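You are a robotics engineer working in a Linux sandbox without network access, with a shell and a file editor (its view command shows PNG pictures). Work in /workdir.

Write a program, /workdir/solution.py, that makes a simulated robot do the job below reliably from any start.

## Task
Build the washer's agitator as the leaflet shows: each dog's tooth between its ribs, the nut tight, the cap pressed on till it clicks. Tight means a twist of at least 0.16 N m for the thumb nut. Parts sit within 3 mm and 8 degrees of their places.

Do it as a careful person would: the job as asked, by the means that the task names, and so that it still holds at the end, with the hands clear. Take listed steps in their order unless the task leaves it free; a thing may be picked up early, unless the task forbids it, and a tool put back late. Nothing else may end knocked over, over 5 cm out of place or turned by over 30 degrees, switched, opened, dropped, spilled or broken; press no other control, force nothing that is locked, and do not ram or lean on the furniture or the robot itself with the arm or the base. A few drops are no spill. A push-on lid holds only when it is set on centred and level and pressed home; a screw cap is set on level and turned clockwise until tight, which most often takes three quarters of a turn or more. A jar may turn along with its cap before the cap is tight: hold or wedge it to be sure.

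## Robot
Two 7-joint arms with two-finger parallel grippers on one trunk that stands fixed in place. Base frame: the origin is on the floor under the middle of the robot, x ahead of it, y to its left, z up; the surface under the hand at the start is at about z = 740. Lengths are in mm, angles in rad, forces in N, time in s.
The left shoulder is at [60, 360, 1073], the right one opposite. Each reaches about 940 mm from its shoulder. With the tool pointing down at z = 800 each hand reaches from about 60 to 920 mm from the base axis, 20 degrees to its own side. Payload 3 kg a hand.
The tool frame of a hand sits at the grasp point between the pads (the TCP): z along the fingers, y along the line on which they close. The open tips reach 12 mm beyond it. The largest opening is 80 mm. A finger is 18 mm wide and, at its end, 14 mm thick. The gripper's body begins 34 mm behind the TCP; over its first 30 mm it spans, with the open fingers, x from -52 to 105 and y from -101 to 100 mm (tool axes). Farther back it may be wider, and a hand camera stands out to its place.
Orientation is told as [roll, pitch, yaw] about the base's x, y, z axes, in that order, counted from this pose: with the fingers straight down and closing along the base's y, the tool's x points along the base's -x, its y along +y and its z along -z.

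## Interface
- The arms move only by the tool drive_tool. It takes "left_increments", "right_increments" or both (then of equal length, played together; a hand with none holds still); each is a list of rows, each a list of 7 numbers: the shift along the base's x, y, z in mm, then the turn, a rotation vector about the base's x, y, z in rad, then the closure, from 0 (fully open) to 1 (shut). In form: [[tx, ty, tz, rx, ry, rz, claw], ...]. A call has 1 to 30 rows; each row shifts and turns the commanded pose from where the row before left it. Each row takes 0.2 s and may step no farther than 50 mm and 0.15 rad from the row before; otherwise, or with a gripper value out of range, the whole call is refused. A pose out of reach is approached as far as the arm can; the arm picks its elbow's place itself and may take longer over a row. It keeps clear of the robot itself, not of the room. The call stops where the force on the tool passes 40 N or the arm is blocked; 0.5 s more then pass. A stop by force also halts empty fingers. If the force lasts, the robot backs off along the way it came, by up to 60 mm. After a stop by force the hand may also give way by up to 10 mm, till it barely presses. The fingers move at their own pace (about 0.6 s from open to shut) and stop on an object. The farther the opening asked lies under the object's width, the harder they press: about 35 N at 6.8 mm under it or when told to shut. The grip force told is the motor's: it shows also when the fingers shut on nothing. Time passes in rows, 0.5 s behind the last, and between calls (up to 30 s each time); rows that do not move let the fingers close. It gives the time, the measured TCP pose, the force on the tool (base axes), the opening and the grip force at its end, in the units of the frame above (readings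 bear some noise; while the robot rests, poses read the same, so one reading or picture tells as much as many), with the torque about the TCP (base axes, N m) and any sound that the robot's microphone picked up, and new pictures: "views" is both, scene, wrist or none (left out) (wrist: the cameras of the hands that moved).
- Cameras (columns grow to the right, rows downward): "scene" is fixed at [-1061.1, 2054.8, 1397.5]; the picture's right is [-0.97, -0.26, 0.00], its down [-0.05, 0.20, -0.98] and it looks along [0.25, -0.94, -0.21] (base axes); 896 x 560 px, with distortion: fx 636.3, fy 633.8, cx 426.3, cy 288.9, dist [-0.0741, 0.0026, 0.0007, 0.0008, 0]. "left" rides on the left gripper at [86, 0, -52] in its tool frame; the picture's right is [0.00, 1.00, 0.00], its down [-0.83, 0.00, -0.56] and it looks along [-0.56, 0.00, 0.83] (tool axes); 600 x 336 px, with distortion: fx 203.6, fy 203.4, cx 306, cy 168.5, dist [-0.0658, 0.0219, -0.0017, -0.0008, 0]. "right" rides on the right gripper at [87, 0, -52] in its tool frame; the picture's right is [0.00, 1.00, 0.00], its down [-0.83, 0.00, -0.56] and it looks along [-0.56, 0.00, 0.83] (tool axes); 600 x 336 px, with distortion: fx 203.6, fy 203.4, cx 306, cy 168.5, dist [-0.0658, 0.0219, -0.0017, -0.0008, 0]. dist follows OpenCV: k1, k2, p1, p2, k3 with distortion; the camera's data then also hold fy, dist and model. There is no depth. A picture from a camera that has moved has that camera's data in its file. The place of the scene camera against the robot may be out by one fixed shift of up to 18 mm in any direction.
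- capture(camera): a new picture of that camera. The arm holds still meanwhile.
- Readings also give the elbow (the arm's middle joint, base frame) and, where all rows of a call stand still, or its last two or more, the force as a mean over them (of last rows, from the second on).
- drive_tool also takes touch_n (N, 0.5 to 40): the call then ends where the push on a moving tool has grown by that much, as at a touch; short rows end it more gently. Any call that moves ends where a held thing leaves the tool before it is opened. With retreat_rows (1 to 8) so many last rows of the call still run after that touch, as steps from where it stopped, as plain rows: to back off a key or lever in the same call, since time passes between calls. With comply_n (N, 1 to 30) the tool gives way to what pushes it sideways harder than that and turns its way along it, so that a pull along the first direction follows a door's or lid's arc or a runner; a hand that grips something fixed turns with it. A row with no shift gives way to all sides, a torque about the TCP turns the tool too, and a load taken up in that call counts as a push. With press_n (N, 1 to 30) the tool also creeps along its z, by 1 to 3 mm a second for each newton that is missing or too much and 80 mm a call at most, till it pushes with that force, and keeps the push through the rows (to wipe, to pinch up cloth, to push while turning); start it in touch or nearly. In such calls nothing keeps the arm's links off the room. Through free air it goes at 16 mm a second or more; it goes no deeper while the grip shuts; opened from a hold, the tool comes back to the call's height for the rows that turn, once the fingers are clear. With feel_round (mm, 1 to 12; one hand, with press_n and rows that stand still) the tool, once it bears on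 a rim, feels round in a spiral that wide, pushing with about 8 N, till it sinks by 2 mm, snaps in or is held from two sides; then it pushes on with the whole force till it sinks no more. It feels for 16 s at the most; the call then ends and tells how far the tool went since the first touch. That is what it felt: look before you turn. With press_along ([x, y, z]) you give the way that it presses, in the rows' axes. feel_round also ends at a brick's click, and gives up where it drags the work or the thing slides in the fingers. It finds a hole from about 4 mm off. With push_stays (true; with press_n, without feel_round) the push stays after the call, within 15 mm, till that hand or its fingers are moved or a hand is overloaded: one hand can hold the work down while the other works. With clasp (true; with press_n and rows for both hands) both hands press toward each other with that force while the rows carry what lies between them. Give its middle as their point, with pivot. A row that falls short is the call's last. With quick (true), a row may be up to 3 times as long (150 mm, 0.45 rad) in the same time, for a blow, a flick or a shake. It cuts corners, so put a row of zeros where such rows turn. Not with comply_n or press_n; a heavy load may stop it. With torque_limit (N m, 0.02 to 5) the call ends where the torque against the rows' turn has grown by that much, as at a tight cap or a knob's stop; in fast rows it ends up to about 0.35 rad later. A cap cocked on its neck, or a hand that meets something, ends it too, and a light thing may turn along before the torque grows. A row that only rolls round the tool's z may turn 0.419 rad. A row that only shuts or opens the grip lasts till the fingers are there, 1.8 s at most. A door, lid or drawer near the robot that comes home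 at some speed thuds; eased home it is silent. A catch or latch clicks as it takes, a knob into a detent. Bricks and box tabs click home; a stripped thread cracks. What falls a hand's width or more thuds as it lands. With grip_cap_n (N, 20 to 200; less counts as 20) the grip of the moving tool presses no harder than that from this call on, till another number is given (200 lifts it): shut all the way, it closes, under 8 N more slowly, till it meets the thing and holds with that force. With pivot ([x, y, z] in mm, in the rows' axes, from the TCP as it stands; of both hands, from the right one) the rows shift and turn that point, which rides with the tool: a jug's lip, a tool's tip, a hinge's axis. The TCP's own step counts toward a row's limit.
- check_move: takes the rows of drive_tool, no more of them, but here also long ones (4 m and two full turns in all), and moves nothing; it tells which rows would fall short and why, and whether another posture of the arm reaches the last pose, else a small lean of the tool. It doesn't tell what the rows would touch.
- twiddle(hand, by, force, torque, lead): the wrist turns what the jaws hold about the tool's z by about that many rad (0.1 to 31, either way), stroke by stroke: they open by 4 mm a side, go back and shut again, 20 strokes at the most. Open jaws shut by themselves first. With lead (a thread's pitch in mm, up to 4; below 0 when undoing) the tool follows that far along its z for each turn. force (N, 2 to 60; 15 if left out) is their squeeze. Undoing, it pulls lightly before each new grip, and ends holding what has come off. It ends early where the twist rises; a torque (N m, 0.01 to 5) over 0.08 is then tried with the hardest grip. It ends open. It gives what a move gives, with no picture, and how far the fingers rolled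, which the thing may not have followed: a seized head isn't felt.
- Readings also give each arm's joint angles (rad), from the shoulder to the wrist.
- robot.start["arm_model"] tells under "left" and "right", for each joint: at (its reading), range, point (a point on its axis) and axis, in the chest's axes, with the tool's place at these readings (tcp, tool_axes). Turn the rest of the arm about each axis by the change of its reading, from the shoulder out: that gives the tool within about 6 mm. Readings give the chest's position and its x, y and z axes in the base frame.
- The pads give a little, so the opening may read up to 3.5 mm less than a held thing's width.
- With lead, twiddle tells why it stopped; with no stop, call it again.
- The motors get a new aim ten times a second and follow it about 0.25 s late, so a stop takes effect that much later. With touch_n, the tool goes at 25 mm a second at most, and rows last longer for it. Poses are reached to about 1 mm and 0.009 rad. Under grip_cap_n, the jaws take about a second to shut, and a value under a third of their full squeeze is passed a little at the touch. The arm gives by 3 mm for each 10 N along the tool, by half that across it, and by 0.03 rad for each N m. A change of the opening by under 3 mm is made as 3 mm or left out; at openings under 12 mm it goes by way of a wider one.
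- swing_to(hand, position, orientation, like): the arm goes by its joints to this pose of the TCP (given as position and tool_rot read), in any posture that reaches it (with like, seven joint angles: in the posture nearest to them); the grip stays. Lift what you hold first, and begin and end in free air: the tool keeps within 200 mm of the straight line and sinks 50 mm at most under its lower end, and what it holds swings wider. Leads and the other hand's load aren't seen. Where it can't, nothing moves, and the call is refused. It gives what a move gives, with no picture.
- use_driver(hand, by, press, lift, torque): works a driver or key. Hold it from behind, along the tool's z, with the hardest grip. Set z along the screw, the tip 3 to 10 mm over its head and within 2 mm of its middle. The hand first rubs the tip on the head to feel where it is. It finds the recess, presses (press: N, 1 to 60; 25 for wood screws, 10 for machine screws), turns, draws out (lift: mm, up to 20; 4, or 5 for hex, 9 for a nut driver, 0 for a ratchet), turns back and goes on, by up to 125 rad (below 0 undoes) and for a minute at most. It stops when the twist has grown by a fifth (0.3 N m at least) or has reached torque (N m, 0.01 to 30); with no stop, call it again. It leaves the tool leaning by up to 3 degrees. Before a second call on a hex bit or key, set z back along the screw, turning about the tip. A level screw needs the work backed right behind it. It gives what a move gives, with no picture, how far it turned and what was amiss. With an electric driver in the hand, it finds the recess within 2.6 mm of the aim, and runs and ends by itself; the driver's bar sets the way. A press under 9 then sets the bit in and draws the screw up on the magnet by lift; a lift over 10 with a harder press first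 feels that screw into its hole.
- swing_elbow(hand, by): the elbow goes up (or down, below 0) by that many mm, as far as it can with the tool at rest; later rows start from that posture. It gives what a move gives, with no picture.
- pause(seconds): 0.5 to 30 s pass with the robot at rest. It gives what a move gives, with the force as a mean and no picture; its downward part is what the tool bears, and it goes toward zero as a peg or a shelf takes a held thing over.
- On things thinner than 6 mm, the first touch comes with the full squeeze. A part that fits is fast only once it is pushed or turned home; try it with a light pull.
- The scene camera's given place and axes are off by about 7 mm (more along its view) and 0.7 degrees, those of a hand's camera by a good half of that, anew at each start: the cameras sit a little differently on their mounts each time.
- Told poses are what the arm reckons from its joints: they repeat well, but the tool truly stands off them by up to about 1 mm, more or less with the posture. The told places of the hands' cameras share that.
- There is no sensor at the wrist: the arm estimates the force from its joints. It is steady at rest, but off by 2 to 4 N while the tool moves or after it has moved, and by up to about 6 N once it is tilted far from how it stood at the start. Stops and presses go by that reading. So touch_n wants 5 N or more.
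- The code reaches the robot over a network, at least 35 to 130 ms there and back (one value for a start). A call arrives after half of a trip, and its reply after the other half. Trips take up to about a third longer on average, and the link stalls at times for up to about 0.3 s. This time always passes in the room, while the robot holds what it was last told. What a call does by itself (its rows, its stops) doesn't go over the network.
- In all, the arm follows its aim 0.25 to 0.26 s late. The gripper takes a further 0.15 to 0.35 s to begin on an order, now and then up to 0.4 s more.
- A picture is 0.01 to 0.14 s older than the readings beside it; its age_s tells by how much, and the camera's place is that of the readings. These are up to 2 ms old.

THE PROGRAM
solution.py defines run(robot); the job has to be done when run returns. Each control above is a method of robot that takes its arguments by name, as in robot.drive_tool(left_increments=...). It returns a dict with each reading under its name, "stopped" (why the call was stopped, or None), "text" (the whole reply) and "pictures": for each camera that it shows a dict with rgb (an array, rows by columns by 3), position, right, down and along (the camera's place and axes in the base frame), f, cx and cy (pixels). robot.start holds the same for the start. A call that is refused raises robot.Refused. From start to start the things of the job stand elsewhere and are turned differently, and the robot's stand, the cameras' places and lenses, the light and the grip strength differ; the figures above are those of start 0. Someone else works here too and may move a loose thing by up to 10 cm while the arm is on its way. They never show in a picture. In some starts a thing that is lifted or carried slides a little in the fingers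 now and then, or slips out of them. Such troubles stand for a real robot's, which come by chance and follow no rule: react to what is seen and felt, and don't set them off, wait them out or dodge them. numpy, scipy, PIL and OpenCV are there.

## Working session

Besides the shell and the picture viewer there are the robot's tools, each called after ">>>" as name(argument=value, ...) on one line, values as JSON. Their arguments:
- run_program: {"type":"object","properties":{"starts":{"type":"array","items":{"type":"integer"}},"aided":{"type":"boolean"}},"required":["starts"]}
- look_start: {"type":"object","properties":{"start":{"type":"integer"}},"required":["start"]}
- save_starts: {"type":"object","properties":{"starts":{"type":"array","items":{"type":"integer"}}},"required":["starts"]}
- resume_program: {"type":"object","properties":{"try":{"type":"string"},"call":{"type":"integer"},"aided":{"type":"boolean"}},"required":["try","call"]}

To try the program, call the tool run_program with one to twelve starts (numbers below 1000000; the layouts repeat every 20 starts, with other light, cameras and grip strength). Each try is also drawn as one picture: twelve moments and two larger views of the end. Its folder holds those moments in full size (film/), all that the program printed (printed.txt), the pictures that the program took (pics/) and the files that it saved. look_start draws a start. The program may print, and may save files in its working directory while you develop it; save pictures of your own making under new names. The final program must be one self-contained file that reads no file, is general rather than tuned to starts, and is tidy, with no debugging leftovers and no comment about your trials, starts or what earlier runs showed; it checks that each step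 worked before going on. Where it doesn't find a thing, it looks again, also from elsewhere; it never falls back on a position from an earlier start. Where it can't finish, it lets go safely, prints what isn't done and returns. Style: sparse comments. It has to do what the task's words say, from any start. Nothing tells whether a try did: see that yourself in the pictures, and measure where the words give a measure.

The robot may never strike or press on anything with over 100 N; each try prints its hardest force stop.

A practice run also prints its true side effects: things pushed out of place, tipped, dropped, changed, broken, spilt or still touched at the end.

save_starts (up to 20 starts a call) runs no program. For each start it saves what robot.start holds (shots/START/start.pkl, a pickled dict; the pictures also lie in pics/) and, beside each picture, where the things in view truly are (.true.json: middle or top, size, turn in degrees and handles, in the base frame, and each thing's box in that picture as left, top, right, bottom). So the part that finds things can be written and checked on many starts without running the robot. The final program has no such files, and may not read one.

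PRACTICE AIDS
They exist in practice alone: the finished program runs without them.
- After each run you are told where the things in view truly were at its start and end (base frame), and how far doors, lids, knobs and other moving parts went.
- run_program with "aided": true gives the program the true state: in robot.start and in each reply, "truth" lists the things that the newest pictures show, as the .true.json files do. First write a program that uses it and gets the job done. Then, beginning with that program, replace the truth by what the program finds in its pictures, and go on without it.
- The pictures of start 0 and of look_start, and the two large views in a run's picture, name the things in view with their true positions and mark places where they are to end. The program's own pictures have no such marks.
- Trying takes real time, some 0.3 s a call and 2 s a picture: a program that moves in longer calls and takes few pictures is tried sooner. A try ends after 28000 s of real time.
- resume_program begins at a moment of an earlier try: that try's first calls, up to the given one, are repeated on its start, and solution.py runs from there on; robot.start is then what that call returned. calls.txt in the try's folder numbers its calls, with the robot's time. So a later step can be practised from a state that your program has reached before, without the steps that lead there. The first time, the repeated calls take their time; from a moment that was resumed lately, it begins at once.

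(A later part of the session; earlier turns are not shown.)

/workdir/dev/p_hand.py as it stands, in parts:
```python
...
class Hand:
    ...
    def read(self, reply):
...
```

```bash
cd /workdir/dev; grep -n "def between" -A 22 p_kin.py; cat mk.sh; cat /tmp/e.py
```

```text
89:def between(stations, reach, angle):
90-    """Stations at most so far apart along the straight legs of one route, or of a batch of routes."""
91-    steps = []
92-    for k in range(stations.shape[-2] - 1):
93-        a, d = stations[..., k, :], stations[..., k + 1, :] - stations[..., k, :]
94-        n = max(np.linalg.norm(d[..., :3], axis=-1).max() / reach, np.linalg.norm(d[..., 3:], axis=-1).max() / angle)
95-        steps += [a + d * (i + 1) / math.ceil(n) for i in range(math.ceil(n))]
96-    return steps
97-
98-
99-class Chain:
100-    """An arm's kinematics, on batches of joint angles."""
101-
102-    def __init__(self, model, chest):
103-        self.at = np.array(model["at"])
104-        self.low, self.high = np.array(model["range"]).T
105-        self.points = np.array(model["point"]) + chest
106-        self.axes = np.array(model["axis"])
107-        self.axes /= np.linalg.norm(self.axes, axis=1, keepdims=True)
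108-        self.tcp = np.array(model["tcp"]) + chest
109-        self.tool = Rotation.from_matrix(np.array(model["tool_axes"]).T).as_matrix()
110-        self.side = int(np.sign(self.points[0, 1]))
111-
#!/bin/sh
cd /workdir/dev
if [ $# = 0 ]; then cat p_kin.py p_shape.py p_shot.py p_room.py p_hand.py p_job.py | grep -v '^ *note(' > ../solution.py
else cat p_kin.py p_shape.py p_shot.py p_room.py p_hand.py p_job.py "$@" > ../solution.py; fi
python -c "import ast;ast.parse(open('../solution.py').read())"; wc -l ../solution.py
import sys,traceback; sys.path.insert(0,'/workdir/dev')
from dry import *
sim=Sim(); b=Builder(sim); b.room=layout(3,np.random.default_rng(0)); h=b.hands[0]
for name,f in dict(upward=lambda: h.begin([[[500,200,800,0,3.0]]],b.room), far=lambda: h.begin([[[1500,200,800,0,0]]],b.room),
   nograsp=lambda: b.grasps(Thing(CAM,[500,200,762],np.diag([1,-1,-1.]))), empty=lambda: h.begin([],b.room)).items():
    try: print(name,'->',np.shape(f()))
    except Upset as u: print(name,'Upset',u)
    except Exception: print(name,traceback.format_exc()[-300:])
h.perches=h.perches+[2000,0,0]
try: h.begin([[[1500,200,800,0,0]]],b.room)
except Upset as u: print('noperch Upset',u)
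except Exception: print('noperch',traceback.format_exc()[-300:])
```

```bash
cd /workdir/dev; export OMP_NUM_THREADS=1 OPENBLAS_NUM_THREADS=1
python - <<'E'
s=open('p_kin.py').read()
old="""        n = max(np.linalg.norm(d[..., :3], axis=-1).max() / reach, np.linalg.norm(d[..., 3:], axis=-1).max() / angle)
        steps += [a + d * (i + 1) / math.ceil(n) for i in range(math.ceil(n))]
"""
new="""        shift, turn = (np.linalg.norm(part, axis=-1).max(initial=0) for part in (d[..., :3], d[..., 3:]))
        n = math.ceil(max(shift / reach, turn / angle))
        steps += [a + d * (i + 1) / n for i in range(n)]
"""
assert old in s
open('p_kin.py','w').write(s.replace(old,new))
E
./mk.sh; python /tmp/e.py
```

```text
1501 ../solution.py
upward Upset the left arm finds no way
far Upset the left arm finds no way
nograsp -> (0, 7)
empty Upset there is no room for the left hand
noperch Upset the left arm finds no way
```

```bash
cd /workdir; sed -n 1,520p solution.py
```

```text
"""Builds the washer's agitator: thrust ring, cam, four dogs, auger, bearing, thumb nut and cap.

Lengths are in mm and angles in rad. A pose is a pair (point, axes). A station is a pose of the
tool given as (x, y, z, azimuth, tilt): the hand leans by the tilt towards the azimuth.
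"""
import collections
import contextlib
import functools
import itertools
import math
import re
from dataclasses import dataclass

import cv2
import numpy as np
from scipy.spatial import ConvexHull
from scipy.spatial.transform import Rotation

rad = math.radians
TABLE = 740.0
HOVER = TABLE + 222
STUD_TOP = TABLE + 203
UP = np.array([0.0, 0.0, 1.0])
DOWNWARD = np.diag([-1.0, 1.0, -1.0])
QUARTER = math.pi / 2
STILL = np.zeros(6)
TILTS = (rad(-25), rad(48))
LEANS = np.radians(np.arange(-72, 57, 4))
ELBOW_ROOM = {1: 700, -1: 585}


class Upset(Exception):
    """A step did not go as planned. The clue is where to look for its part."""

    def __init__(self, what, clue=None):
        super().__init__(what)
        self.clue = clue


class NoWay(Upset):
    """An arm cannot get to where it is needed."""


class GiveUp(Exception):
    """The job cannot go on."""


# ---------------------------------------------------------------- geometry

def turn(v):
    return Rotation.from_rotvec(v).as_matrix()


def turn_of(R):
    return Rotation.from_matrix(R).as_rotvec()


def spin(a):
    return turn(np.multiply.outer(a, UP))


def heading(a):
    return np.array([math.cos(a), math.sin(a), 0.0])


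def wrap(a, period=2 * math.pi):
    return (a + period / 2) % period - period / 2


def pose_of(station):
    lean = turn(np.multiply.outer(station[..., 4], [0, 1.0, 0]))
    return station[..., :3], spin(station[..., 3]) @ lean @ DOWNWARD


def placed(points, stations):
    """Where points of the tool are at each of the stations."""
    p, R = pose_of(stations)
    return p[:, None] + points @ R.transpose(0, 2, 1)


def raised(station, by):
    return station + [0, 0, by, 0, 0]


def no_lower(station, height):
    return raised(station, max(height - station[2], 0))


def between(stations, reach, angle):
    """Stations at most so far apart along the straight legs of one route, or of a batch of routes."""
    steps = []
    for k in range(stations.shape[-2] - 1):
        a, d = stations[..., k, :], stations[..., k + 1, :] - stations[..., k, :]
        shift, turn = (np.linalg.norm(part, axis=-1).max(initial=0) for part in (d[..., :3], d[..., 3:]))
        n = math.ceil(max(shift / reach, turn / angle))
        steps += [a + d * (i + 1) / n for i in range(n)]
    return steps


class Chain:
    """An arm's kinematics, on batches of joint angles."""

    def __init__(self, model, chest):
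        self.at = np.array(model["at"])
        self.low, self.high = np.array(model["range"]).T
        self.points = np.array(model["point"]) + chest
        self.axes = np.array(model["axis"])
        self.axes /= np.linalg.norm(self.axes, axis=1, keepdims=True)
        self.tcp = np.array(model["tcp"]) + chest
        self.tool = Rotation.from_matrix(np.array(model["tool_axes"]).T).as_matrix()
        self.side = int(np.sign(self.points[0, 1]))

    def forward(self, q):
        """The tool's pose, each joint's point, and how each joint moves the tool."""
        R, t = np.tile(np.eye(3), (len(q), 1, 1)), np.zeros((len(q), 3))
        points, axes = [], []
        for i in range(7):
            p, a = R @ self.points[i] + t, R @ self.axes[i]
            Q = turn(a * (q[:, i:i + 1] - self.at[i]))
            R, t = Q @ R, (Q @ (t - p)[..., None])[..., 0] + p
            points.append(p)
            axes.append(a)
        tcp, points, axes = R @ self.tcp + t, np.stack(points, 1), np.stack(axes, 1)
        return tcp, R @ self.tool, points, np.concatenate([np.cross(axes, tcp[:, None] - points) / 300, axes], 2)

    def inverse(self, q, p, R, rounds, weights=1.0):
        """Least joint motion towards a pose, as the arm does it, and whether that gets there."""
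        for _ in range(rounds):
            at, now, _, J = self.forward(q)
            miss = np.c_[(p - at) / 300, turn_of(R @ now.transpose(0, 2, 1))]
            J = J * np.reshape(weights, (-1, 1))
            step = (J @ np.linalg.solve(J.transpose(0, 2, 1) @ J + 1e-4 * np.eye(6), miss[..., None]))[..., 0]
            q = np.clip(q + step / np.maximum(1, abs(step).max(1, keepdims=True) / 0.4), self.low, self.high)
        return q, abs(miss).max(1) < 0.01

    def postures(self, stations):
        """Several postures for each of the stations, and the number of the station that each belongs to."""
        seeds = np.array([[-0.7 * q3, 0.3, q3, 2.0, 0.0, 1.1, q7]
                          for q3 in np.arange(-1.5, 1.6, 0.5) for q7 in (-2.9, -0.8, 1.3)])
        owner = np.repeat(np.arange(len(stations)), len(seeds))
        p, R = pose_of(stations[owner])
        q = np.tile(seeds, (len(stations), 1))
        q[:, 0] -= self.side * np.arctan2(p[:, 1] - self.points[0, 1], p[:, 0] - self.points[0, 0])
        q, _ = self.inverse(q, p, R, 20, np.array([1, 1, 0.05, 1, 1, 1, 1]))
        q, reached = self.inverse(q, p, R, 5)
        reached &= abs(q[:, [0, 2]]).max(1) < 1.9
        distinct = np.unique(np.c_[owner, np.round(q[:, [2, 6]] * 2)][reached], axis=0, return_index=True)[1]
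        return q[reached][distinct], owner[reached][distinct]

    def ease(self, q, room):
        """How far postures keep from joint limits, singular stretches, the trunk and the room (rad, or alike)."""
        p, R, points, J = self.forward(q)
        elbow, wrist = points[:, 3], points[:, 5]
        forearm = [wrist + share * (elbow - wrist) for share in (0, 0.25, 0.5)]
        links = np.stack([p - 150 * R[..., 2], p - 220 * R[..., 2], *forearm], 1)
        out = self.side * elbow[:, 1]
        return np.min([np.minimum(q - self.low, self.high - q + [0, 0, 0, 0.15, 0, 0, 0]).min(1),
                       0.1 + np.linalg.svd(J, compute_uv=False)[:, -1], q[:, 3] - 0.45,
                       (elbow[:, 2] - 1080) / 250, (out - 100) / 200, (ELBOW_ROOM[self.side] - out) / 150,
                       (room.distance(links).min(1) - 60) / 80], axis=0)

    def follow(self, q, routes, room):
        """The least ease of postures that are driven along their routes."""
        least = np.full(len(q), np.inf)
        for step in between(routes, 60, 0.3):
            q, reached = self.inverse(q, *pose_of(step), 4)
            least = np.minimum(least, np.where(reached, self.ease(q, room), -1))
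        return least


# ---------------------------------------------------------------- shapes

def lathe(*profile, at=(0.0, 0.0)):
    """Corners of a round solid with a convex profile of (radius, height) pairs."""
    sides = 4 * math.ceil(2 * math.sqrt(max(r for r, _ in profile)))
    a = np.arange(sides) * 2 * math.pi / sides
    return np.vstack([np.c_[at[0] + r * np.cos(a), at[1] + r * np.sin(a), np.full(sides, z)] for r, z in profile])


def rod(radius, foot, top, at=(0.0, 0.0)):
    return lathe((radius, foot), (radius, top), at=at)


def bore(radius, *heights):
    return [lathe((radius, z)) for z in heights]


def box(low, high):
    return np.array(list(itertools.product(*zip(low, high))), float)


def plate(profile, half):
    """Corners of a solid with a profile of (x, z) pairs, so far to either side of y = 0."""
    return np.array([(x, y, z) for x, z in profile for y in (-half, half)], float)


def fourfold(*solids):
    """Copies of the solids on the four diagonals."""
    return [solid @ spin((k + 0.5) * QUARTER).T for k in range(4) for solid in solids]


class Shape:
    """A union of convex solids, each given by its corners. Plain ones show no edges; mouths are rims of holes."""

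    def __init__(self, solids, plain=(), mouths=()):
        self.solids = [*solids, *plain]
        self.low, self.high = np.vstack(self.solids).min(0), np.vstack(self.solids).max(0)
        self.planes = [np.unique(ConvexHull(corners).equations.round(5), axis=0) for corners in self.solids]
        edges = [[a, b, *[UP if a[2] > 1 else -UP] * 2]
                 for mouth in mouths for a, b in zip(mouth, np.roll(mouth, 1, axis=0))]
        for corners in solids:
            hull = ConvexHull(corners)
            for i, k in np.argwhere(hull.neighbors > np.arange(len(hull.neighbors))[:, None]):
                faces = hull.equations[[i, hull.neighbors[i, k]], :3]
                if faces[0] @ faces[1] < 0.99999:
                    edges.append([*corners[np.delete(hull.simplices[i], k)], *faces])
        a, b, one, other = np.array(edges).transpose(1, 0, 2)
        count = np.ceil(np.linalg.norm(b - a, axis=1) / (1.5 + np.linalg.norm(self.high - self.low) / 60)).astype(int)
        of = np.repeat(np.arange(len(count)), count)
        self.spans = ((b - a) / count[:, None])[of]
        self.points = a[of] + self.spans * np.concatenate([np.arange(n) + 0.5 for n in count])[:, None]
        self.faces = np.stack([one, other])[:, of]
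        bend = (one * other).sum(1)[of]
        self.sharp = (bend < 0.7) | (bend == 1)
        self.middle, self.size = (self.low + self.high) / 2, (self.high - self.low)[:2].min()
        self.reach = np.linalg.norm(self.high - self.middle)
        self.order = np.lexsort([np.arctan2(*(self.points - self.middle).T[:2]), self.points[:, 2].round()])

    def skin(self, scale, count=40):
        """Points along the sharp edges, drawn in or out from the middle."""
        lengths = np.cumsum((np.linalg.norm(self.spans, axis=1) * self.sharp)[self.order])
        picked = self.order[np.searchsorted(lengths, (np.arange(count) + 0.5) / count * lengths[-1])]
        return self.middle + (self.points[picked] - self.middle) * scale

    def distance(self, points):
        outside = np.linalg.norm(points - np.clip(points, self.low, self.high), axis=-1)
        near = outside < 100
        close = np.c_[points[near], np.ones(near.sum())].astype(np.float32)
        outside[near] = np.min([(planes.astype(np.float32) @ close.T).max(0) for planes in self.planes], axis=0)
        return outside

    def hides(self, points, eye, margin):
        """Which of the points lie behind or in the solids, as seen from the eye."""
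        hidden = np.zeros(len(points), bool)
        for planes in self.planes:
            here = points @ planes[:, :3].T + planes[:, 3] - margin
            slope = planes[:, :3] @ eye + planes[:, 3] - margin - here + 1e-9
            cross = -here / slope
            enters, leaves = np.where(slope < 0, cross, 0).max(1), np.where(slope > 0, cross, 1).min(1)
            hidden |= enters.clip(0) < leaves.clip(None, 1)
        return hidden

    def outline(self, eye):
        """Points of the edges that show from the eye, and the piece of edge that each stands for."""
        front = ((eye - self.points) * self.faces).sum(2) > 0
        shown = np.flatnonzero((front[0] != front[1]) | (front[0] & self.sharp))
        shown = shown[~self.hides(self.points[shown], eye, -0.2)]
        return self.points[shown], self.spans[shown]


@dataclass(eq=False)
class Kind:
    """A kind of thing. Its colour is given as ranges of warmth, greenness and brightness beside the table's wood.
    Its body is the one solid that stands for it where only colour counts; it looks wider than that by its bulk.
    At least the share `edged` of its outline shows as edges."""
    name: str
    shape: Shape
    colour: tuple
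    yaws: tuple = (0.0,)
    count: int = 1
    bulk: float = 1.0
    body: Shape = None
    reversible: bool = False
    edged: float = 0.55

    def __post_init__(self):
        self.body = self.body or Shape(self.shape.solids[:1])


PALE = ((-0.5, -0.16), (-0.03, 0.06), (-0.9, 1))
QUARTER_TURN = np.arange(12) * QUARTER / 12
TRAY_FLOOR = 4.0
TRAY_RIM = Shape([box((-155, 118, 0), (155, 125, 12)) * [1, side, 1] for side in (-1, 1)]
                 + [box((148, -125, 0), (155, 125, 12)) * [side, 1, 1] for side in (-1, 1)])
VANE = plate([(40, 4), (97, 4), (95.1, 23.9), (60, 63.6), (47, 68.7), (40, 68.7)], 2.4)
PIN_AND_RIBS = rod(3, 3, 16.8, (30, 0)), box((23.1, 11, 3), (25, 16.4, 9.5)), box((35, 11, 3), (36.9, 16.4, 9.5))
TOOTH = np.vstack([plate([(x, 0.5), (x, 17.5)], half) for x, half in ((-2, 5.66), (0, 5.9), (17, 2.8), (18.5, 1.3))])

TRAY = Kind("tray", Shape([np.vstack([rod(14, 0, 10, (x, y)) for x in (-141, 141) for y in (-111, 111)])]),
            ((-1.05, -0.56), (0, 0.15), (-3, 1)), np.arange(16) * math.pi / 16, 2)
LEAFLET = Kind("leaflet", Shape([plate([(0, 3), (3, 1), (154, 265), (151, 267)], 211)],
                                [plate([(10, 0), (193, 0), (154, 260)], 190)]),
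               PALE, np.arange(-5, 6) * 0.12)
BASE = Kind("base", Shape([lathe((100, 0), (100, 3.6), (72, 15)), rod(47.8, 20, 75), rod(40.5, 75, 78.8),
                           box((-8, -8, 70), (8, 8, 100)), lathe((7.45, 90), (7.45, 187.3), (6.45, 188.3)),
                           lathe((3.75, 180), (3.75, 202.2), (2.95, 203)), *fourfold(VANE)],
                          [lathe((72, 15), (50, 31))]),
            PALE, QUARTER_TURN)
RING = Kind("thrust ring", Shape([rod(24, 0.8, 8.8)], mouths=bore(11.9, 0.8, 8.8)),
            ((-0.58, -0.2), (-0.06, 0.08), (-3, -0.7)), reversible=True, edged=0.45)
CAM = Kind("cam", Shape([rod(41, 0, 5.9), rod(15, 3, 17.8), *fourfold(*PIN_AND_RIBS)],
                        mouths=[box((-8.3, -8.3, 17.8), (8.3, 8.3, 17.8))[[0, 2, 6, 4]]]),
           ((-0.22, 0.35), (0.016, 0.08), (-1.6, 1)), QUARTER_TURN)
DOG = Kind("dog", Shape([TOOTH, lathe((5.9, 0), (6.5, 0.6), (6.5, 17.4), (5.9, 18))], mouths=bore(4.3, 0, 18)),
           ((0.25, 2), (-0.8, -0.06), (-3, 1)), np.arange(12) * math.pi / 6, 4,
           body=Shape([np.vstack([TOOTH, rod(6.5, 0.5, 17.5)])]), reversible=True)
AUGER = Kind("auger", Shape([lathe((48.1, 0), (48.1, 47.8), (23, 70.8)), rod(23, 50, 97.7), rod(25.1, 97.7, 105),
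                             lathe((25, 95.2), (27, 97.7), (25, 100.2))],
                            [rod(63, 8, 38)], bore(7.8, 105) + bore(45.5, 0)),
             PALE, bulk=1.3)
BEARING = Kind("bearing", Shape([rod(16, 0.7, 7.9)], mouths=bore(8.2, 0.7, 7.9)),
               ((-0.3, 1.2), (0.05, 0.3), (-3, 1)), reversible=True)
NUT = Kind("thumb nut", Shape([rod(15.45, 0.7, 14.9)], mouths=bore(4.25, 0.7, 14.9)),
           ((-0.58, -0.2), (-0.06, 0.08), (-3, -0.2)), reversible=True)
CAP = Kind("cap", Shape([lathe((28.65, 0), (28.65, 37.9), (27.6, 40), (13, 45.2), (0, 46))], mouths=bore(25.6, 0)),
           ((-2, -0.55), (0.22, 0.8), (-3, 1)))
LARGE = (TRAY, BASE, LEAFLET)
LOOSE = (BASE, AUGER, CAM, CAP, RING, NUT, BEARING, DOG)


class Thing:
    """A thing at a pose; its origin is the middle of its underside. Its riders move along with it."""

    def __init__(self, kind, p, R):
        self.kind, self.shape, self.p, self.R = kind, kind.shape, np.array(p, float), R
        self.riders = []

    @property
    def yaw(self):
        return math.atan2(self.R[1, 0], self.R[0, 0])

    @property
    def parts(self):
        return [self] + parts_of(self.riders)

    @property
    def corners(self):
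        return self.world(np.vstack(self.shape.solids))

    def local(self, points):
        return (points - self.p) @ self.R

    def world(self, points):
        return points @ self.R.T + self.p

    def apart(self, other):
        return np.linalg.norm(self.world(self.shape.middle) - other.world(other.shape.middle))

    def put(self, p, R):
        origin, change = self.p, R @ self.R.T
        for part in self.parts:
            part.p, part.R = p + change @ (part.p - origin), turn(turn_of(change @ part.R))
        return self

    def copy(self):
        twin = Thing(self.kind, self.p, self.R)
        twin.riders = [rider.copy() for rider in self.riders]
        return twin

    def relative(self, p, R):
        """This thing in the frame of a pose."""
        return Thing(self.kind, (self.p - p) @ R, R.T @ self.R)


def parts_of(things):
    return [part for thing in things for part in thing.parts]


# ---------------------------------------------------------------- seeing

def sample(image, pixels):
    return cv2.remap(image, pixels.astype(np.float32), None, cv2.INTER_CUBIC, borderMode=cv2.BORDER_REPLICATE)


def finger_boxes(gap):
    """Boxes around the fingers, in the tool's frame."""
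    half = [((-9, 0, -5), (9, 14.5, 11)), ((-9, 0, -13), (9, 20.5, -5)), ((-9, 9, -36), (9, 27, -13))]
    return [(box(*corners) + [0, gap / 2, 0]) * [1, side, 1] for corners in half for side in (-1, 1)]


class Camera:
    """What is learnt about a hand's camera: its shift and turn on the mount, and how it renders the table's wood."""

    def __init__(self):
        self.mount = np.zeros(6)
        self.doubt = 7.0
        self.wood = None


class Shot:
    """A picture from a hand's camera."""

    def __init__(self, picture, camera, tool, gap):
        self.picture, self.camera, self.tool = picture, camera, tool
        axes = np.c_[picture["right"], picture["down"], picture["along"]]
        self.told = np.array(picture["position"]), turn(turn_of(axes))
        self.fingers = Shape(finger_boxes(gap))
        rgb = cv2.GaussianBlur(picture["rgb"].astype(np.float32), (0, 0), 0.6)
        self.bands = rgb @ np.float32([[0.3, 0.7, -0.4], [0.3, -0.7, -0.4], [0.3, 0.0, 0.8]])
        levels = np.log(cv2.GaussianBlur(rgb, (0, 0), 0.6) + 8)
        self.tint = levels @ np.float32([[1, -0.65, 1 / 3], [0, 1, 1 / 3], [-1, -0.35, 1 / 3]])
        if camera.wood is None:
            camera.wood = self.wood()

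    def wood(self):
        """The tint of the table, which is the warmest large surface."""
        spots = np.stack(np.meshgrid(np.arange(350, 700, 10), np.arange(-450, 450, 10), TABLE), -1).reshape(-1, 3)
        tints = sample(self.tint, self.project(spots[self.sees(spots)])[None])[0]
        return np.median(tints[abs(tints[:, 0] - np.percentile(tints[:, 0], 85)) < 0.15], axis=0)

    @property
    def pose(self):
        p, R = self.told
        return p + R @ self.camera.mount[:3], R @ turn(self.camera.mount[3:])

    def project(self, points):
        p, R = self.pose
        local = (points - p) @ R
        x, y = np.moveaxis(np.clip(local[..., :2] / np.maximum(local[..., 2:], 1), -2.2, 2.2), -1, 0)
        k1, k2, p1, p2, k3 = self.picture["dist"]
        r2 = x * x + y * y
        scale = 1 + r2 * (k1 + r2 * (k2 + r2 * k3))
        u = x * scale + 2 * p1 * x * y + p2 * (r2 + 2 * x * x)
        v = y * scale + 2 * p2 * x * y + p1 * (r2 + 2 * y * y)
        return np.stack([self.picture["f"] * u + self.picture["cx"], self.picture["fy"] * v + self.picture["cy"]], -1)

    def sees(self, points, others=()):
        """Which of the points are in the picture and hidden neither by the fingers nor by the other things."""
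        eye, (p, R) = self.pose[0], self.tool
        pixels = self.project(points)
        seen = ((pixels > 3) & (pixels < np.array(self.tint.shape[1::-1]) - 4)).all(1)
        seen[seen] = ~self.fingers.hides((points[seen] - p) @ R, (eye - p) @ R, 0.5 + self.camera.doubt / 2)
        for other in others:
            if other.kind is not TRAY:
                seen[seen] = ~other.shape.hides(other.local(points[seen]), other.local(eye), 0.6)
        return seen

    def outline(self, thing, others=()):
        """The points of a thing's edges that show, their normals in the picture and their lengths in pixels."""
        around = set(parts_of([thing, *others]))
        pieces = []
        for part in thing.parts:
            points, spans = part.shape.outline(part.local(self.pose[0]))
            points, spans = part.world(points), spans @ part.R.T
            pieces.append(np.stack([points, spans])[:, self.sees(points, around - {part})])
        points, spans = np.concatenate(pieces, 1)
        along = self.project(points + spans / 2) - self.project(points - spans / 2)
        lengths = np.linalg.norm(along, axis=1) + 1e-9
        return points, along[:, ::-1] * [-1, 1] / lengths[:, None], lengths

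    def edges(self, points, normals, reach):
        """How many pixels along each normal the clearest edge lies, and how clear it is (0 to 1)."""
        if not len(points):
            return np.zeros((2, 0))
        steps = np.arange(-reach - 1, reach + 1.1, 0.5)
        lines = self.project(points)[:, None] + normals[:, None] * steps[:, None]
        along = normals[:, None, ::-1] * [-1, 1]
        profile = np.mean([sample(self.bands, lines + k * along) for k in (-1, 0, 1)], axis=0)
        slope = np.linalg.norm(profile[:, 2:] - profile[:, :-2], axis=2) / np.sqrt(profile[..., :1].mean(1) + 10)
        left, middle, right = slope[:, :-2], slope[:, 1:-1], slope[:, 2:]
        merit = np.where((middle >= left) & (middle >= right), middle * np.exp(-(steps[2:-2] / reach) ** 2), 0)
        best = np.arange(len(points)), merit.argmax(1)
        peak = (left - right) / np.minimum(left - 2 * middle + right, -1e-6)
        offsets = steps[2:-2][best[1]] + 0.25 * peak[best].clip(-1, 1)
        return offsets, np.where(merit[best] > 0, np.clip((middle[best] - 0.15) / 0.5, 0, 1), 0)

    def match(self, thing, others=()):
        """The share of a thing's outline that lies on edges in the picture."""
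        points, normals, lengths = self.outline(thing, others)
        offsets, clarity = self.edges(points, normals, 1.5)
        return (lengths * clarity * np.exp(-offsets ** 2)).sum() / (lengths.sum() + 5)

    def cover(self, shape, p, R):
        """The pixels that a shape covers at a pose."""
        cover = np.zeros(self.tint.shape[:2], np.uint8)
        for corners in shape.solids:
            hull = cv2.convexHull((16 * self.project(corners @ R.T + p)).astype(np.int32))
            cv2.fillConvexPoly(cover, hull, 1, shift=4)
        return cover.view(bool)

    def likeness(self, kind):
        """A picture that is 1 where the colour is the kind's, else 0, and 0.5 over the fingers and the margin."""
        low, high = np.array(kind.colour).T + self.camera.wood
        like = ((self.tint > low) & (self.tint < high)).all(2).astype(np.float32)
        like[self.cover(self.fingers, *self.tool)] = like[[0, -1]] = like[:, [0, -1]] = 0.5
        return like

    def evidence(self, kind, things):
        """A picture that is above 0 where the kind's colour shows and none of the things accounts for it."""
        like = self.likeness(kind) - 0.5
        evidence = like.copy()
        for part in parts_of(thing for thing in things if thing.kind is not TRAY):
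            cover = self.cover(part.shape, part.p, part.R)
            alike = part.kind is LEAFLET or like[cover].sum() > -0.1 * cover.sum()
            evidence[cover] = 0 if alike else np.maximum(evidence[cover], -0.1)
        return evidence

    def read(self, image, points):
        u, v = np.moveaxis(self.project(points).round().astype(int), -1, 0)
        return image[v.clip(0, image.shape[0] - 1), u.clip(0, image.shape[1] - 1)]

    def in_view(self, thing, others):
        """Which of the points on a thing's rims can be seen."""
        return self.sees(thing.world(thing.kind.body.skin(1)), set(parts_of(others)) - set(thing.parts))

    def shows(self, thing, others=(), leniency=0.0):
        """Whether the thing is there by its edges and colour; None where too little of it is in view."""
        kind, seen = thing.kind, self.in_view(thing, others)
        if seen.mean() < 0.3:
            return None
        coloured = self.read(self.likeness(kind), thing.world(kind.body.skin(0.8))[seen]).mean()
        return bool(self.match(thing, others) > kind.edged - leniency and coloured > 0.4)


def fit(shots, things, leeway, reaches, others=(), axes=np.eye(3), calibrate=False):
    """Moves the things, within their leeway along and about the axes, till their edges lie on those in the shots."""
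    camera = shots[0].camera
    spread = np.r_[np.resize(leeway, 6 * len(things)), np.repeat([6, 0.008], 3) * calibrate] + 1e-7
    total = np.r_[np.zeros(6 * len(things)), camera.mount * calibrate]
    for reach in reaches:
```

```bash
cd /workdir/dev; export OMP_NUM_THREADS=1 OPENBLAS_NUM_THREADS=1
sed -i 's/        shift, turn = (np.linalg.norm(part/        shift, swing = (np.linalg.norm(part/; s/n = math.ceil(max(shift \/ reach, turn \/ angle))/n = math.ceil(max(shift \/ reach, swing \/ angle))/' p_kin.py
./mk.sh; python /tmp/e.py; cd ..; awk 'length>120' solution.py; grep -n -i "note\|truth\|open(\|pickle\|imwrite" solution.py; sed -n 520,900p solution.py
```

```text
1501 ../solution.py
upward Upset the left arm finds no way
far Upset the left arm finds no way
nograsp -> (0, 7)
empty Upset there is no room for the left hand
noperch Upset the left arm finds no way
    for reach in reaches:
        slopes, offsets, weights = [], [], []
        for shot, (k, thing) in itertools.product(shots, enumerate(things)):
            points, normals, lengths = shot.outline(thing, [*things, *others])
            offset, clarity = shot.edges(points, normals, reach)
            moved = shot.project(points[:, None] + 0.01 * np.eye(3)) - shot.project(points)[:, None]
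            pull = (moved * normals[:, None]).sum(2) / 0.01
            eye, R = shot.pose
            slope = np.zeros((len(points), len(total)))
            slope[:, 6 * k:6 * k + 6] = np.c_[pull @ axes, np.cross(points - thing.p, pull) @ axes]
            slope[:, -6:] = -np.c_[pull @ R, np.cross(points - eye, pull) @ R]
            slopes.append(slope * spread)
            offsets.append(offset)
            weights.append(clarity * lengths)
        J, offsets, weights = np.vstack(slopes), np.concatenate(offsets), np.concatenate(weights)
        step, scale = np.zeros(len(total)), max(0.4, reach / 5)
        for wider in (4, 2, 1, 1, 1):
            w = weights / (1 + ((offsets - J @ step) / (scale * wider)) ** 2) ** 2 / (2 * scale) ** 2
            step = np.linalg.solve(J.T @ (J * w[:, None]) + np.eye(len(total)), J.T @ (w * offsets) - total / spread)
        total += step * spread
        for thing, move in zip(things, (step * spread).reshape(-1, 6)):
            thing.put(thing.p + axes @ move[:3], turn(axes @ move[3:]) @ thing.R)
        if calibrate:
            camera.mount = total[-6:].copy()


def calibrate(shots, base, trays):
    """Finds how the camera sits on its mount from shots of the base and trays; tells whether all shots agree."""
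    leeway = [20, 20, 1, 0, 0, 0.3]
    fit(shots, [base, *trays], leeway, (12, 10, 8, 6, 4), calibrate=True)
    base.put(base.p, max(spin(base.yaw + wrap(QUARTER_TURN, QUARTER)),
                         key=lambda R: sum(shot.match(base.copy().put(base.p, R)) for shot in shots)))
    for thing in (base, *trays):
        thing.put(np.r_[thing.p[:2], TABLE], thing.R)
    fit(shots, [base, *trays], leeway, (4, 3, 2, 2, 1.5, 1.5), calibrate=True)
    return min(shot.match(base) for shot in shots) > 0.5


# ---------------------------------------------------------------- the things on the table

class Room:
    """The things on the table, as they were last seen."""

    def __init__(self, things=()):
        self.things = list(things)

    def without(self, *things):
        return Room(t for t in self.things if t not in things)

    def all(self, kind):
        return [t for t in self.things if t.kind is kind]

    def missing(self, kind):
        return kind.count - sum(part.kind is kind for part in parts_of(self.things))

    def over_tray(self, spots, margin=0):
        over = np.zeros(spots.shape[:-1], bool)
        for tray in self.all(TRAY):
            over |= (abs(tray.local(spots)) < tray.shape.high + margin)[..., :2].all(-1)
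        return over

    def floor(self, spots, kind=None):
        """The height of what a part, or a thing of the given kind, would stand on at each of the spots."""
        return TABLE + TRAY_FLOOR * self.over_tray(spots) * (kind not in LARGE)

    def upright(self, thing):
        return thing.put(np.r_[thing.p[:2], self.floor(thing.p, thing.kind)], spin(thing.yaw))

    def stand(self, shot, thing, reaches):
        """Fits a thing that stands upright; tells whether the shot shows it there."""
        leeway = [20, 20, shot.camera.doubt, 0, 0, 0.4 * (len(thing.kind.yaws) > 1)]
        fit([shot], [self.upright(thing)], leeway, reaches, self.things)
        return shot.shows(thing, self.things)

    def confirm(self, shot, thing):
        """Whether a known thing is still about where it was (None: out of view); if so its pose is renewed."""
        twin = thing.copy()
        seen = self.without(thing).stand(shot, twin, (5, 3, 2, 1.5, 1.5))
        if seen:
            thing.put(twin.p, twin.R)
        return seen

    def candidates(self, shot, kind):
        """Spots where the middle of an upright thing might be, and how well its colour fits there at each yaw."""
        shape, like = kind.body, shot.likeness(kind)
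        step = min(shape.size / 6, 15)
        ahead = np.arange(650, 1050, step) if kind is LEAFLET else np.arange(260, 900, step)
        spots = np.stack(np.meshgrid(ahead, np.arange(-620, 620, step), 0.0), -1).reshape(-1, 3)
        spots[:, 2] = self.floor(spots, kind) + shape.middle[2]

        def coloured(points):
            return shot.read(like, spots[:, None] + points).mean(1)

        if kind not in LARGE:
            spots = spots[self.over_tray(spots, 90)]
        if kind is not LEAFLET:
            spots = spots[coloured(shape.skin(0.7, 6) - shape.middle) > 0.55]
            spots = spots[shot.sees(spots, parts_of(self.things))]
        inner, outer = (np.vstack([shape.skin(scale * kind.bulk, 29) for scale in scales]) - shape.middle
                        for scales in ((0.7, 0.9), (1.12, 1.3)))
        return spots, np.array([coloured(inner @ R.T) - 0.7 * coloured(outer @ R.T) for R in spin(np.array(kind.yaws))])

    def search(self, shot, model):
        """The things like the model that the shot shows where nothing is known to be, the clearest first."""
        kind, shape = model.kind, model.kind.body
        spots, scores = self.candidates(shot, kind)
        found = []
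        for _ in range(4 + kind.count):
            if not (scores > 0.25).any():
                break
            near = np.linalg.norm(spots - spots[scores.max(0).argmax()], axis=1) < shape.size * 0.7
            tries = []
            for yaw, score in zip(kind.yaws, scores[:, near]):
                if score.max() > scores.max() - 0.25:
                    tries.append(model.copy().put(spots[near][score.argmax()] - spin(yaw) @ shape.middle, spin(yaw)))
                    self.stand(shot, tries[-1], (8, 5, 3) if shape.size > 50 else (5, 3, 2))
            scores[:, near] = 0
            best = max(tries, key=lambda thing: shot.match(thing, self.things))
            shown = self.stand(shot, best, (3, 2, 1.5, 1.5))
            if shown and (kind is LEAFLET or shot.in_view(best, self.things).mean() > 0.6):
                found.append(best)
        found.sort(key=lambda thing: -shot.match(thing, self.things))
        return [thing for k, thing in enumerate(found)
                if all(thing.apart(other) > 0.9 * shape.size for other in self.all(kind) + found[:k])]

    def update(self, shot, kinds):
        """Looks for things of these kinds, known or not, and gives those that the shot shows."""
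        shown = []
        for kind in kinds:
            seen = {thing: self.confirm(shot, thing) for thing in self.all(kind)}
            shown += [thing for thing in seen if seen[thing]]
            gone = [thing for thing in seen if seen[thing] is False]
            if not gone and not self.missing(kind):
                continue
            model = gone[0] if gone else Thing(kind, np.zeros(3), np.eye(3))
            for new in self.without(*gone).search(shot, model)[:self.missing(kind) + len(gone)]:
                old = min(gone, key=new.apart, default=None)
                if self.missing(kind) and not (old and old.apart(new) < kind.body.size):
                    self.things.append(new)
                    shown.append(new)
                else:
                    gone.remove(old)
                    yaw = old.yaw + wrap(new.yaw - old.yaw, QUARTER) if kind is BASE else new.yaw
                    shown.append(old.put(new.p, spin(yaw)))
        return [self.upright(thing) for thing in shown]

    def hints(self, shots, kind, around, reach):
        """Where round a point the shots show patches of the kind's colour and size, the strongest first."""
        size = kind.shape.reach
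        step = max(size / 8, reach / 60)
        across = np.arange(-reach, reach, step)
        heights = np.arange(max(TABLE + 4, around[2] - reach), min(STUD_TOP + 30, around[2] + reach), step)
        spots = np.stack(np.meshgrid(around[0] + across, around[1] + across, heights), -1).reshape(-1, 3)
        scores = np.zeros(len(spots))
        for shot in shots:
            like = np.float32(shot.evidence(kind, self.things) > 0)
            blur = size * shot.picture["f"] / np.linalg.norm(shot.pose[0] - around) / 3
            patches = cv2.GaussianBlur(like, (0, 0), blur) - cv2.GaussianBlur(like, (0, 0), 2.5 * blur)
            scores += shot.read(patches, spots).clip(0) / len(shots)
        likely = (scores > 0.17) & (abs(spots[:, :2] - [550, 0]) < [230, 570]).all(1)
        spots, scores = spots[likely], scores[likely]
        gap = self.distance(spots)
        scores *= (gap > -0.4 * size) & (np.minimum(gap, spots[:, 2] - TABLE) < 0.8 * size)
        hints = []
        while len(hints) < 3 and scores.any():
            hints.append(spots[scores.argmax()])
            scores[np.linalg.norm(spots - hints[-1], axis=1) < 15 + size] = 0
        return hints

    def locate(self, shots, kind, spot):
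        """The part that the shots show at about a spot, in whatever pose it lies, or None."""
        shape, evidence = kind.shape, [shot.evidence(kind, self.things) for shot in shots]
        area = sum(shot.cover(shape, spot, np.eye(3)).sum() for shot in shots) + 1

        def filled(part):
            return sum(seen[shot.cover(shape, part.p, part.R)].sum() for shot, seen in zip(shots, evidence)) / area

        def merit(part):
            edges = sum(shot.outline(part, self.things)[2].sum() * (shot.match(part, self.things) - 0.4)
                        for shot in shots)
            sunk = max(TABLE - part.corners[:, 2].min(), 0)
            return edges / math.sqrt(30 * area * len(shots)) + filled(part) / 2 - sunk / 30

        leans = [turn(rad(lean) * heading(rad(a))) for lean in range(0, 91 if kind.reversible else 181, 30)
                 for a in range(0, 360, 30 if lean % 180 else 360)]
        spins = spin(np.array(kind.yaws[::3 if kind is CAM else 1]))
        tries = [Thing(kind, spot - R @ kind.body.middle, R) for lean in leans for R in lean @ spins]
        for step, keep in ((0.25, 64), (0.2, 64), (0.15, 64), (0.1, 48), (0.06, 36), (0.04, 24)):
            shifts = step * shape.reach * np.vstack([np.zeros(3), np.eye(3), -np.eye(3)])
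            tries = [max((Thing(kind, part.p + shift, part.R) for shift in shifts), key=filled)
                     for part in sorted(tries, key=filled)[-keep:]]
        for reaches, keep in (((shape.reach / 6 + 2, shape.reach / 10 + 2, 3, 2), 8), ((4, 3, 2, 2, 1.5, 1.5), 1)):
            for part in tries:
                fit(shots, [part], np.repeat([20, 0.5], 3), reaches, self.things)
            tries = sorted(tries, key=merit)[-keep:]
        shown = [shot.shows(tries[0], self.things, 0.08) for shot in shots]
        return tries[0] if shown.count(True) >= 2 + shown.count(False) else None

    def place_leaflet(self, shots):
        known = self.all(LEAFLET)
        self.things = self.without(*known).things
        model = Thing(LEAFLET, np.zeros(3), np.eye(3))
        found = known + [leaflet for shot in shots for leaflet in self.search(shot, model)[:1]]
        for leaflet in found:
            fit(shots, [leaflet], [20, 20, 1, 0, 0, 0.1], (8, 5, 3, 2), self.things)
        self.things += sorted(found, key=lambda thing: sum(shot.match(thing, self.things) for shot in shots))[-1:]

    def distance(self, points):
        """How far points are from the things, and from the wall that stands some way past the right-hand tray."""
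        wall = min([-240] + [tray.p[1] for tray in self.all(TRAY)]) - 400
        least = np.minimum(points[..., 1] - wall, 500)
        for part in parts_of(self.things):
            least = np.minimum(least, (TRAY_RIM if part.kind is TRAY else part.shape).distance(part.local(points)))
        return least

    def clearance(self, routes, points):
        """The least distance that points of the tool keep from everything, along each of the routes."""
        least = np.full(len(routes), 500.0)
        for step in [routes[:, 0]] + between(routes, 30, 0.3):
            least = np.minimum(least, self.distance(placed(points, step)).min(1))
        return least


# ---------------------------------------------------------------- moving

@functools.lru_cache
def hand_points(gap, spacing=(20, 15, 45)):
    """Points on the hand where it may meet something, in the tool's frame."""
    body = [box((-20, -101, -75), (20, 101, -34)), box((-52, -16, -82), (-27, 16, -46)),
            box((73, -13, -85), (108, 13, -52))]
    points = [(30, 0, -91), (45, 0, -85), (60, 0, -78), *rod(42, -140, -100)[::2]]
    for corners in finger_boxes(gap) + body:
        low, high = corners.min(0), corners.max(0)
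        points += itertools.product(*map(np.linspace, low, high, ((high - low) / spacing).astype(int) + 2))
    return np.array(points)


def grasp_points(opening, width):
    """Closely spaced points on the open hand; and those together with ones on the fingers shut to a width."""
    opened, shut = (hand_points(gap, (10, 7, 25)) for gap in (opening, width))
    return opened, np.vstack([opened, shut[shut[:, 2] > -14]])


def vantage(at, distance, azimuth, tilt):
    """The station from which the hand's camera has a point in the middle of its picture."""
    R = pose_of(np.array([0, 0, 0, azimuth, tilt]))[1]
    return np.r_[at - R @ ([86.5, 0, -52] + distance * np.array([-0.56, 0, 0.83])), azimuth, tilt]


def carrying(grip, p, R):
    """The station that brings a part, gripped at this pose in the tool's frame, as near as can be to a pose."""
    tool = R @ grip.R.T
    azimuth = math.atan2(-tool[0, 1], tool[1, 1])
    station = np.array([0, 0, 0, azimuth, np.clip(math.atan2(-tool[:, 2] @ heading(azimuth), -tool[2, 2]), *TILTS)])
    station[:3] = p - pose_of(station)[1] @ grip.p
    return station


def setting(grip, gap):
    """How a gripped part is best set down: the hand's tilt, its height over the floor, and how much is left amiss."""
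    ups = np.c_[np.sin(LEANS), 0 * LEANS, -np.cos(LEANS)]
    foot, lowest = (grip.corners @ ups.T).min(0), (hand_points(gap) @ ups.T).min(0) - 2
    upright = (ups @ grip.R[:, 2]).clip(-1, 1)
    askew = np.arccos(abs(upright) if grip.kind.reversible else upright)
    amiss = askew + (foot - lowest).clip(0) / 15 + 0.02 * abs(LEANS)
    best = amiss.argmin()
    return LEANS[best], -min(foot[best], lowest[best]), amiss[best]


class Hand:
    """One arm with its gripper and camera. Its grip is the part that it holds, in the tool's frame."""

    def __init__(self, robot, side):
        self.robot, self.side = robot, side
        self.chain = Chain(robot.start["arm_model"][side], np.array(robot.start["chest position"]))
        self.perches = np.array([(450, y, TABLE + 410) for y in ((400, 200) if side == "left" else (-330, -170))])
        self.camera = Camera()
        self.grip = None
        self.width = 0.0
        self.closure = 0.0
        self.clicks = 0
        self.aim = np.zeros(5)
        self.read(robot.start)
        self.aim = self.station

    def read(self, reply):
        self.text, self.stopped, self.pictures = reply["text"], reply["stopped"], reply.get("pictures")
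        self.p = np.array(reply[self.side + "_position"], float)
        self.R = Rotation.from_euler("xyz", reply[self.side + "_tool_rot"]).as_matrix() @ DOWNWARD
        _, tilt, azimuth = reply[self.side + "_tool_rot"]
        self.station = np.r_[self.p, self.aim[3] + wrap(azimuth - self.aim[3]), tilt]
        self.gap = reply[self.side + "_finger_gap"]
        self.joints = np.array(reply[self.side + "_joint angles"])
        self.clicks += bool(re.search("heard:.*(snap|click)", self.text))
        if self.grip and ("left the tool" in self.text or self.gap < 0.6 * self.width):
            part, self.grip = self.held(), None
            raise Upset("the %s has slipped out of the fingers" % part.kind.name, part.p)

    def rows(self, stations, reach, angle=0.14):
        poses = [pose_of(s) for s in [self.aim] + between(np.array([self.aim, *stations]), reach, angle)]
        return [[*(p1 - p0), *turn_of(R1 @ R0.T)] for (p0, R0), (p1, R1) in zip(poses, poses[1:])] or [STILL]

    def increments(self, rows):
        return {self.side + "_increments": [[*map(float, row), self.closure] for row in rows]}

    def drive(self, rows, **options):
        """Plays the rows; tells whether they ran to their end."""
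        for k in range(0, len(rows), 30):
            self.read(self.robot.drive_tool(**self.increments(rows[k:k + 30]), **options))
            if self.stopped or "out of reach" in self.text:
                return False
        return True

    def move(self, *stations, step=45):
        """Goes through free air by way of the stations."""
        rows = self.rows(stations, step) + [STILL]
        self.aim = np.array(stations[-1])
        if not self.drive(rows):
            self.aim = self.station
            if self.stopped:
                raise Upset("the %s hand did not get through: %s" % (self.side, self.stopped))
            raise NoWay("the %s arm does not reach far enough" % self.side)

    def jaws(self, gap):
        """Opens or shuts the fingers and waits for them."""
        self.grip, self.closure = None, 1 - min(gap, 80) / 80
        self.drive([STILL])

    def settle(self, station, step=45):
        """Goes to a station and takes out the error that the arm is left with."""
        station = np.r_[station[:3], self.aim[3] + wrap(station[3] - self.aim[3]), station[4]]
        self.move(station, step=step)
        for _ in range(3):
            p, R = pose_of(station)
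            shift, twist = p - self.p, turn_of(R @ self.R.T)
            if np.linalg.norm(shift[:2]) < 0.4 and np.linalg.norm(twist) < 0.01:
                break
            self.drive([np.r_[shift.clip(-5, 5), twist.clip(-0.05, 0.05)] * 0.8, STILL])

    def lower(self, z, force, step=4):
        """Goes straight down to a height or to a touch."""
        goal = raised(self.aim, z - self.aim[2])
        rows = self.rows([goal], step)
        self.aim = goal
        if not self.drive(rows, touch_n=force):
            self.aim = raised(goal, self.p[2] - z) if "row's line" in self.text else self.station

    def press(self, force, **options):
        self.drive([STILL] * 8, press_n=force, press_along=[0, 0, -1], **options)
        self.aim = self.station

    @property
    def safe_height(self):
        """The height from which on the fingers and what they hold pass over the assembly."""
        return HOVER + max(22, self.p[2] - self.held().corners[:, 2].min() if self.grip else 0)

    def rise(self):
        if self.aim[2] < self.safe_height - 5:
            with contextlib.suppress(NoWay):
                self.move(no_lower(self.aim, self.safe_height), step=25)

    def twiddle(self, angle, lead, torque):
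        """Screws on what the fingers hold, and leaves them open; tells whether the twist rose to the torque."""
        self.grip = None
        self.read(self.robot.twiddle(hand=self.side, by=angle, lead=lead, torque=torque))
        self.aim, self.closure = self.station, 1 - min(self.gap, 80) / 80
        return "rose to the torque" in (self.stopped or "")

    def look(self):
        self.drive([STILL], views="wrist")
        return Shot(self.pictures[self.side], self.camera, (self.p, self.R), self.gap)

    def held(self):
        return self.grip.copy().put(self.p + self.R @ self.grip.p, self.R @ self.grip.R)

    def hold(self, part):
        self.grip, self.width = part.relative(self.p, self.R), self.gap

    def way(self, routes, room, costs):
        """The best way up, across and down into one of the routes: its merit, the route's number and all stations."""
        ways, owner = [], []
```

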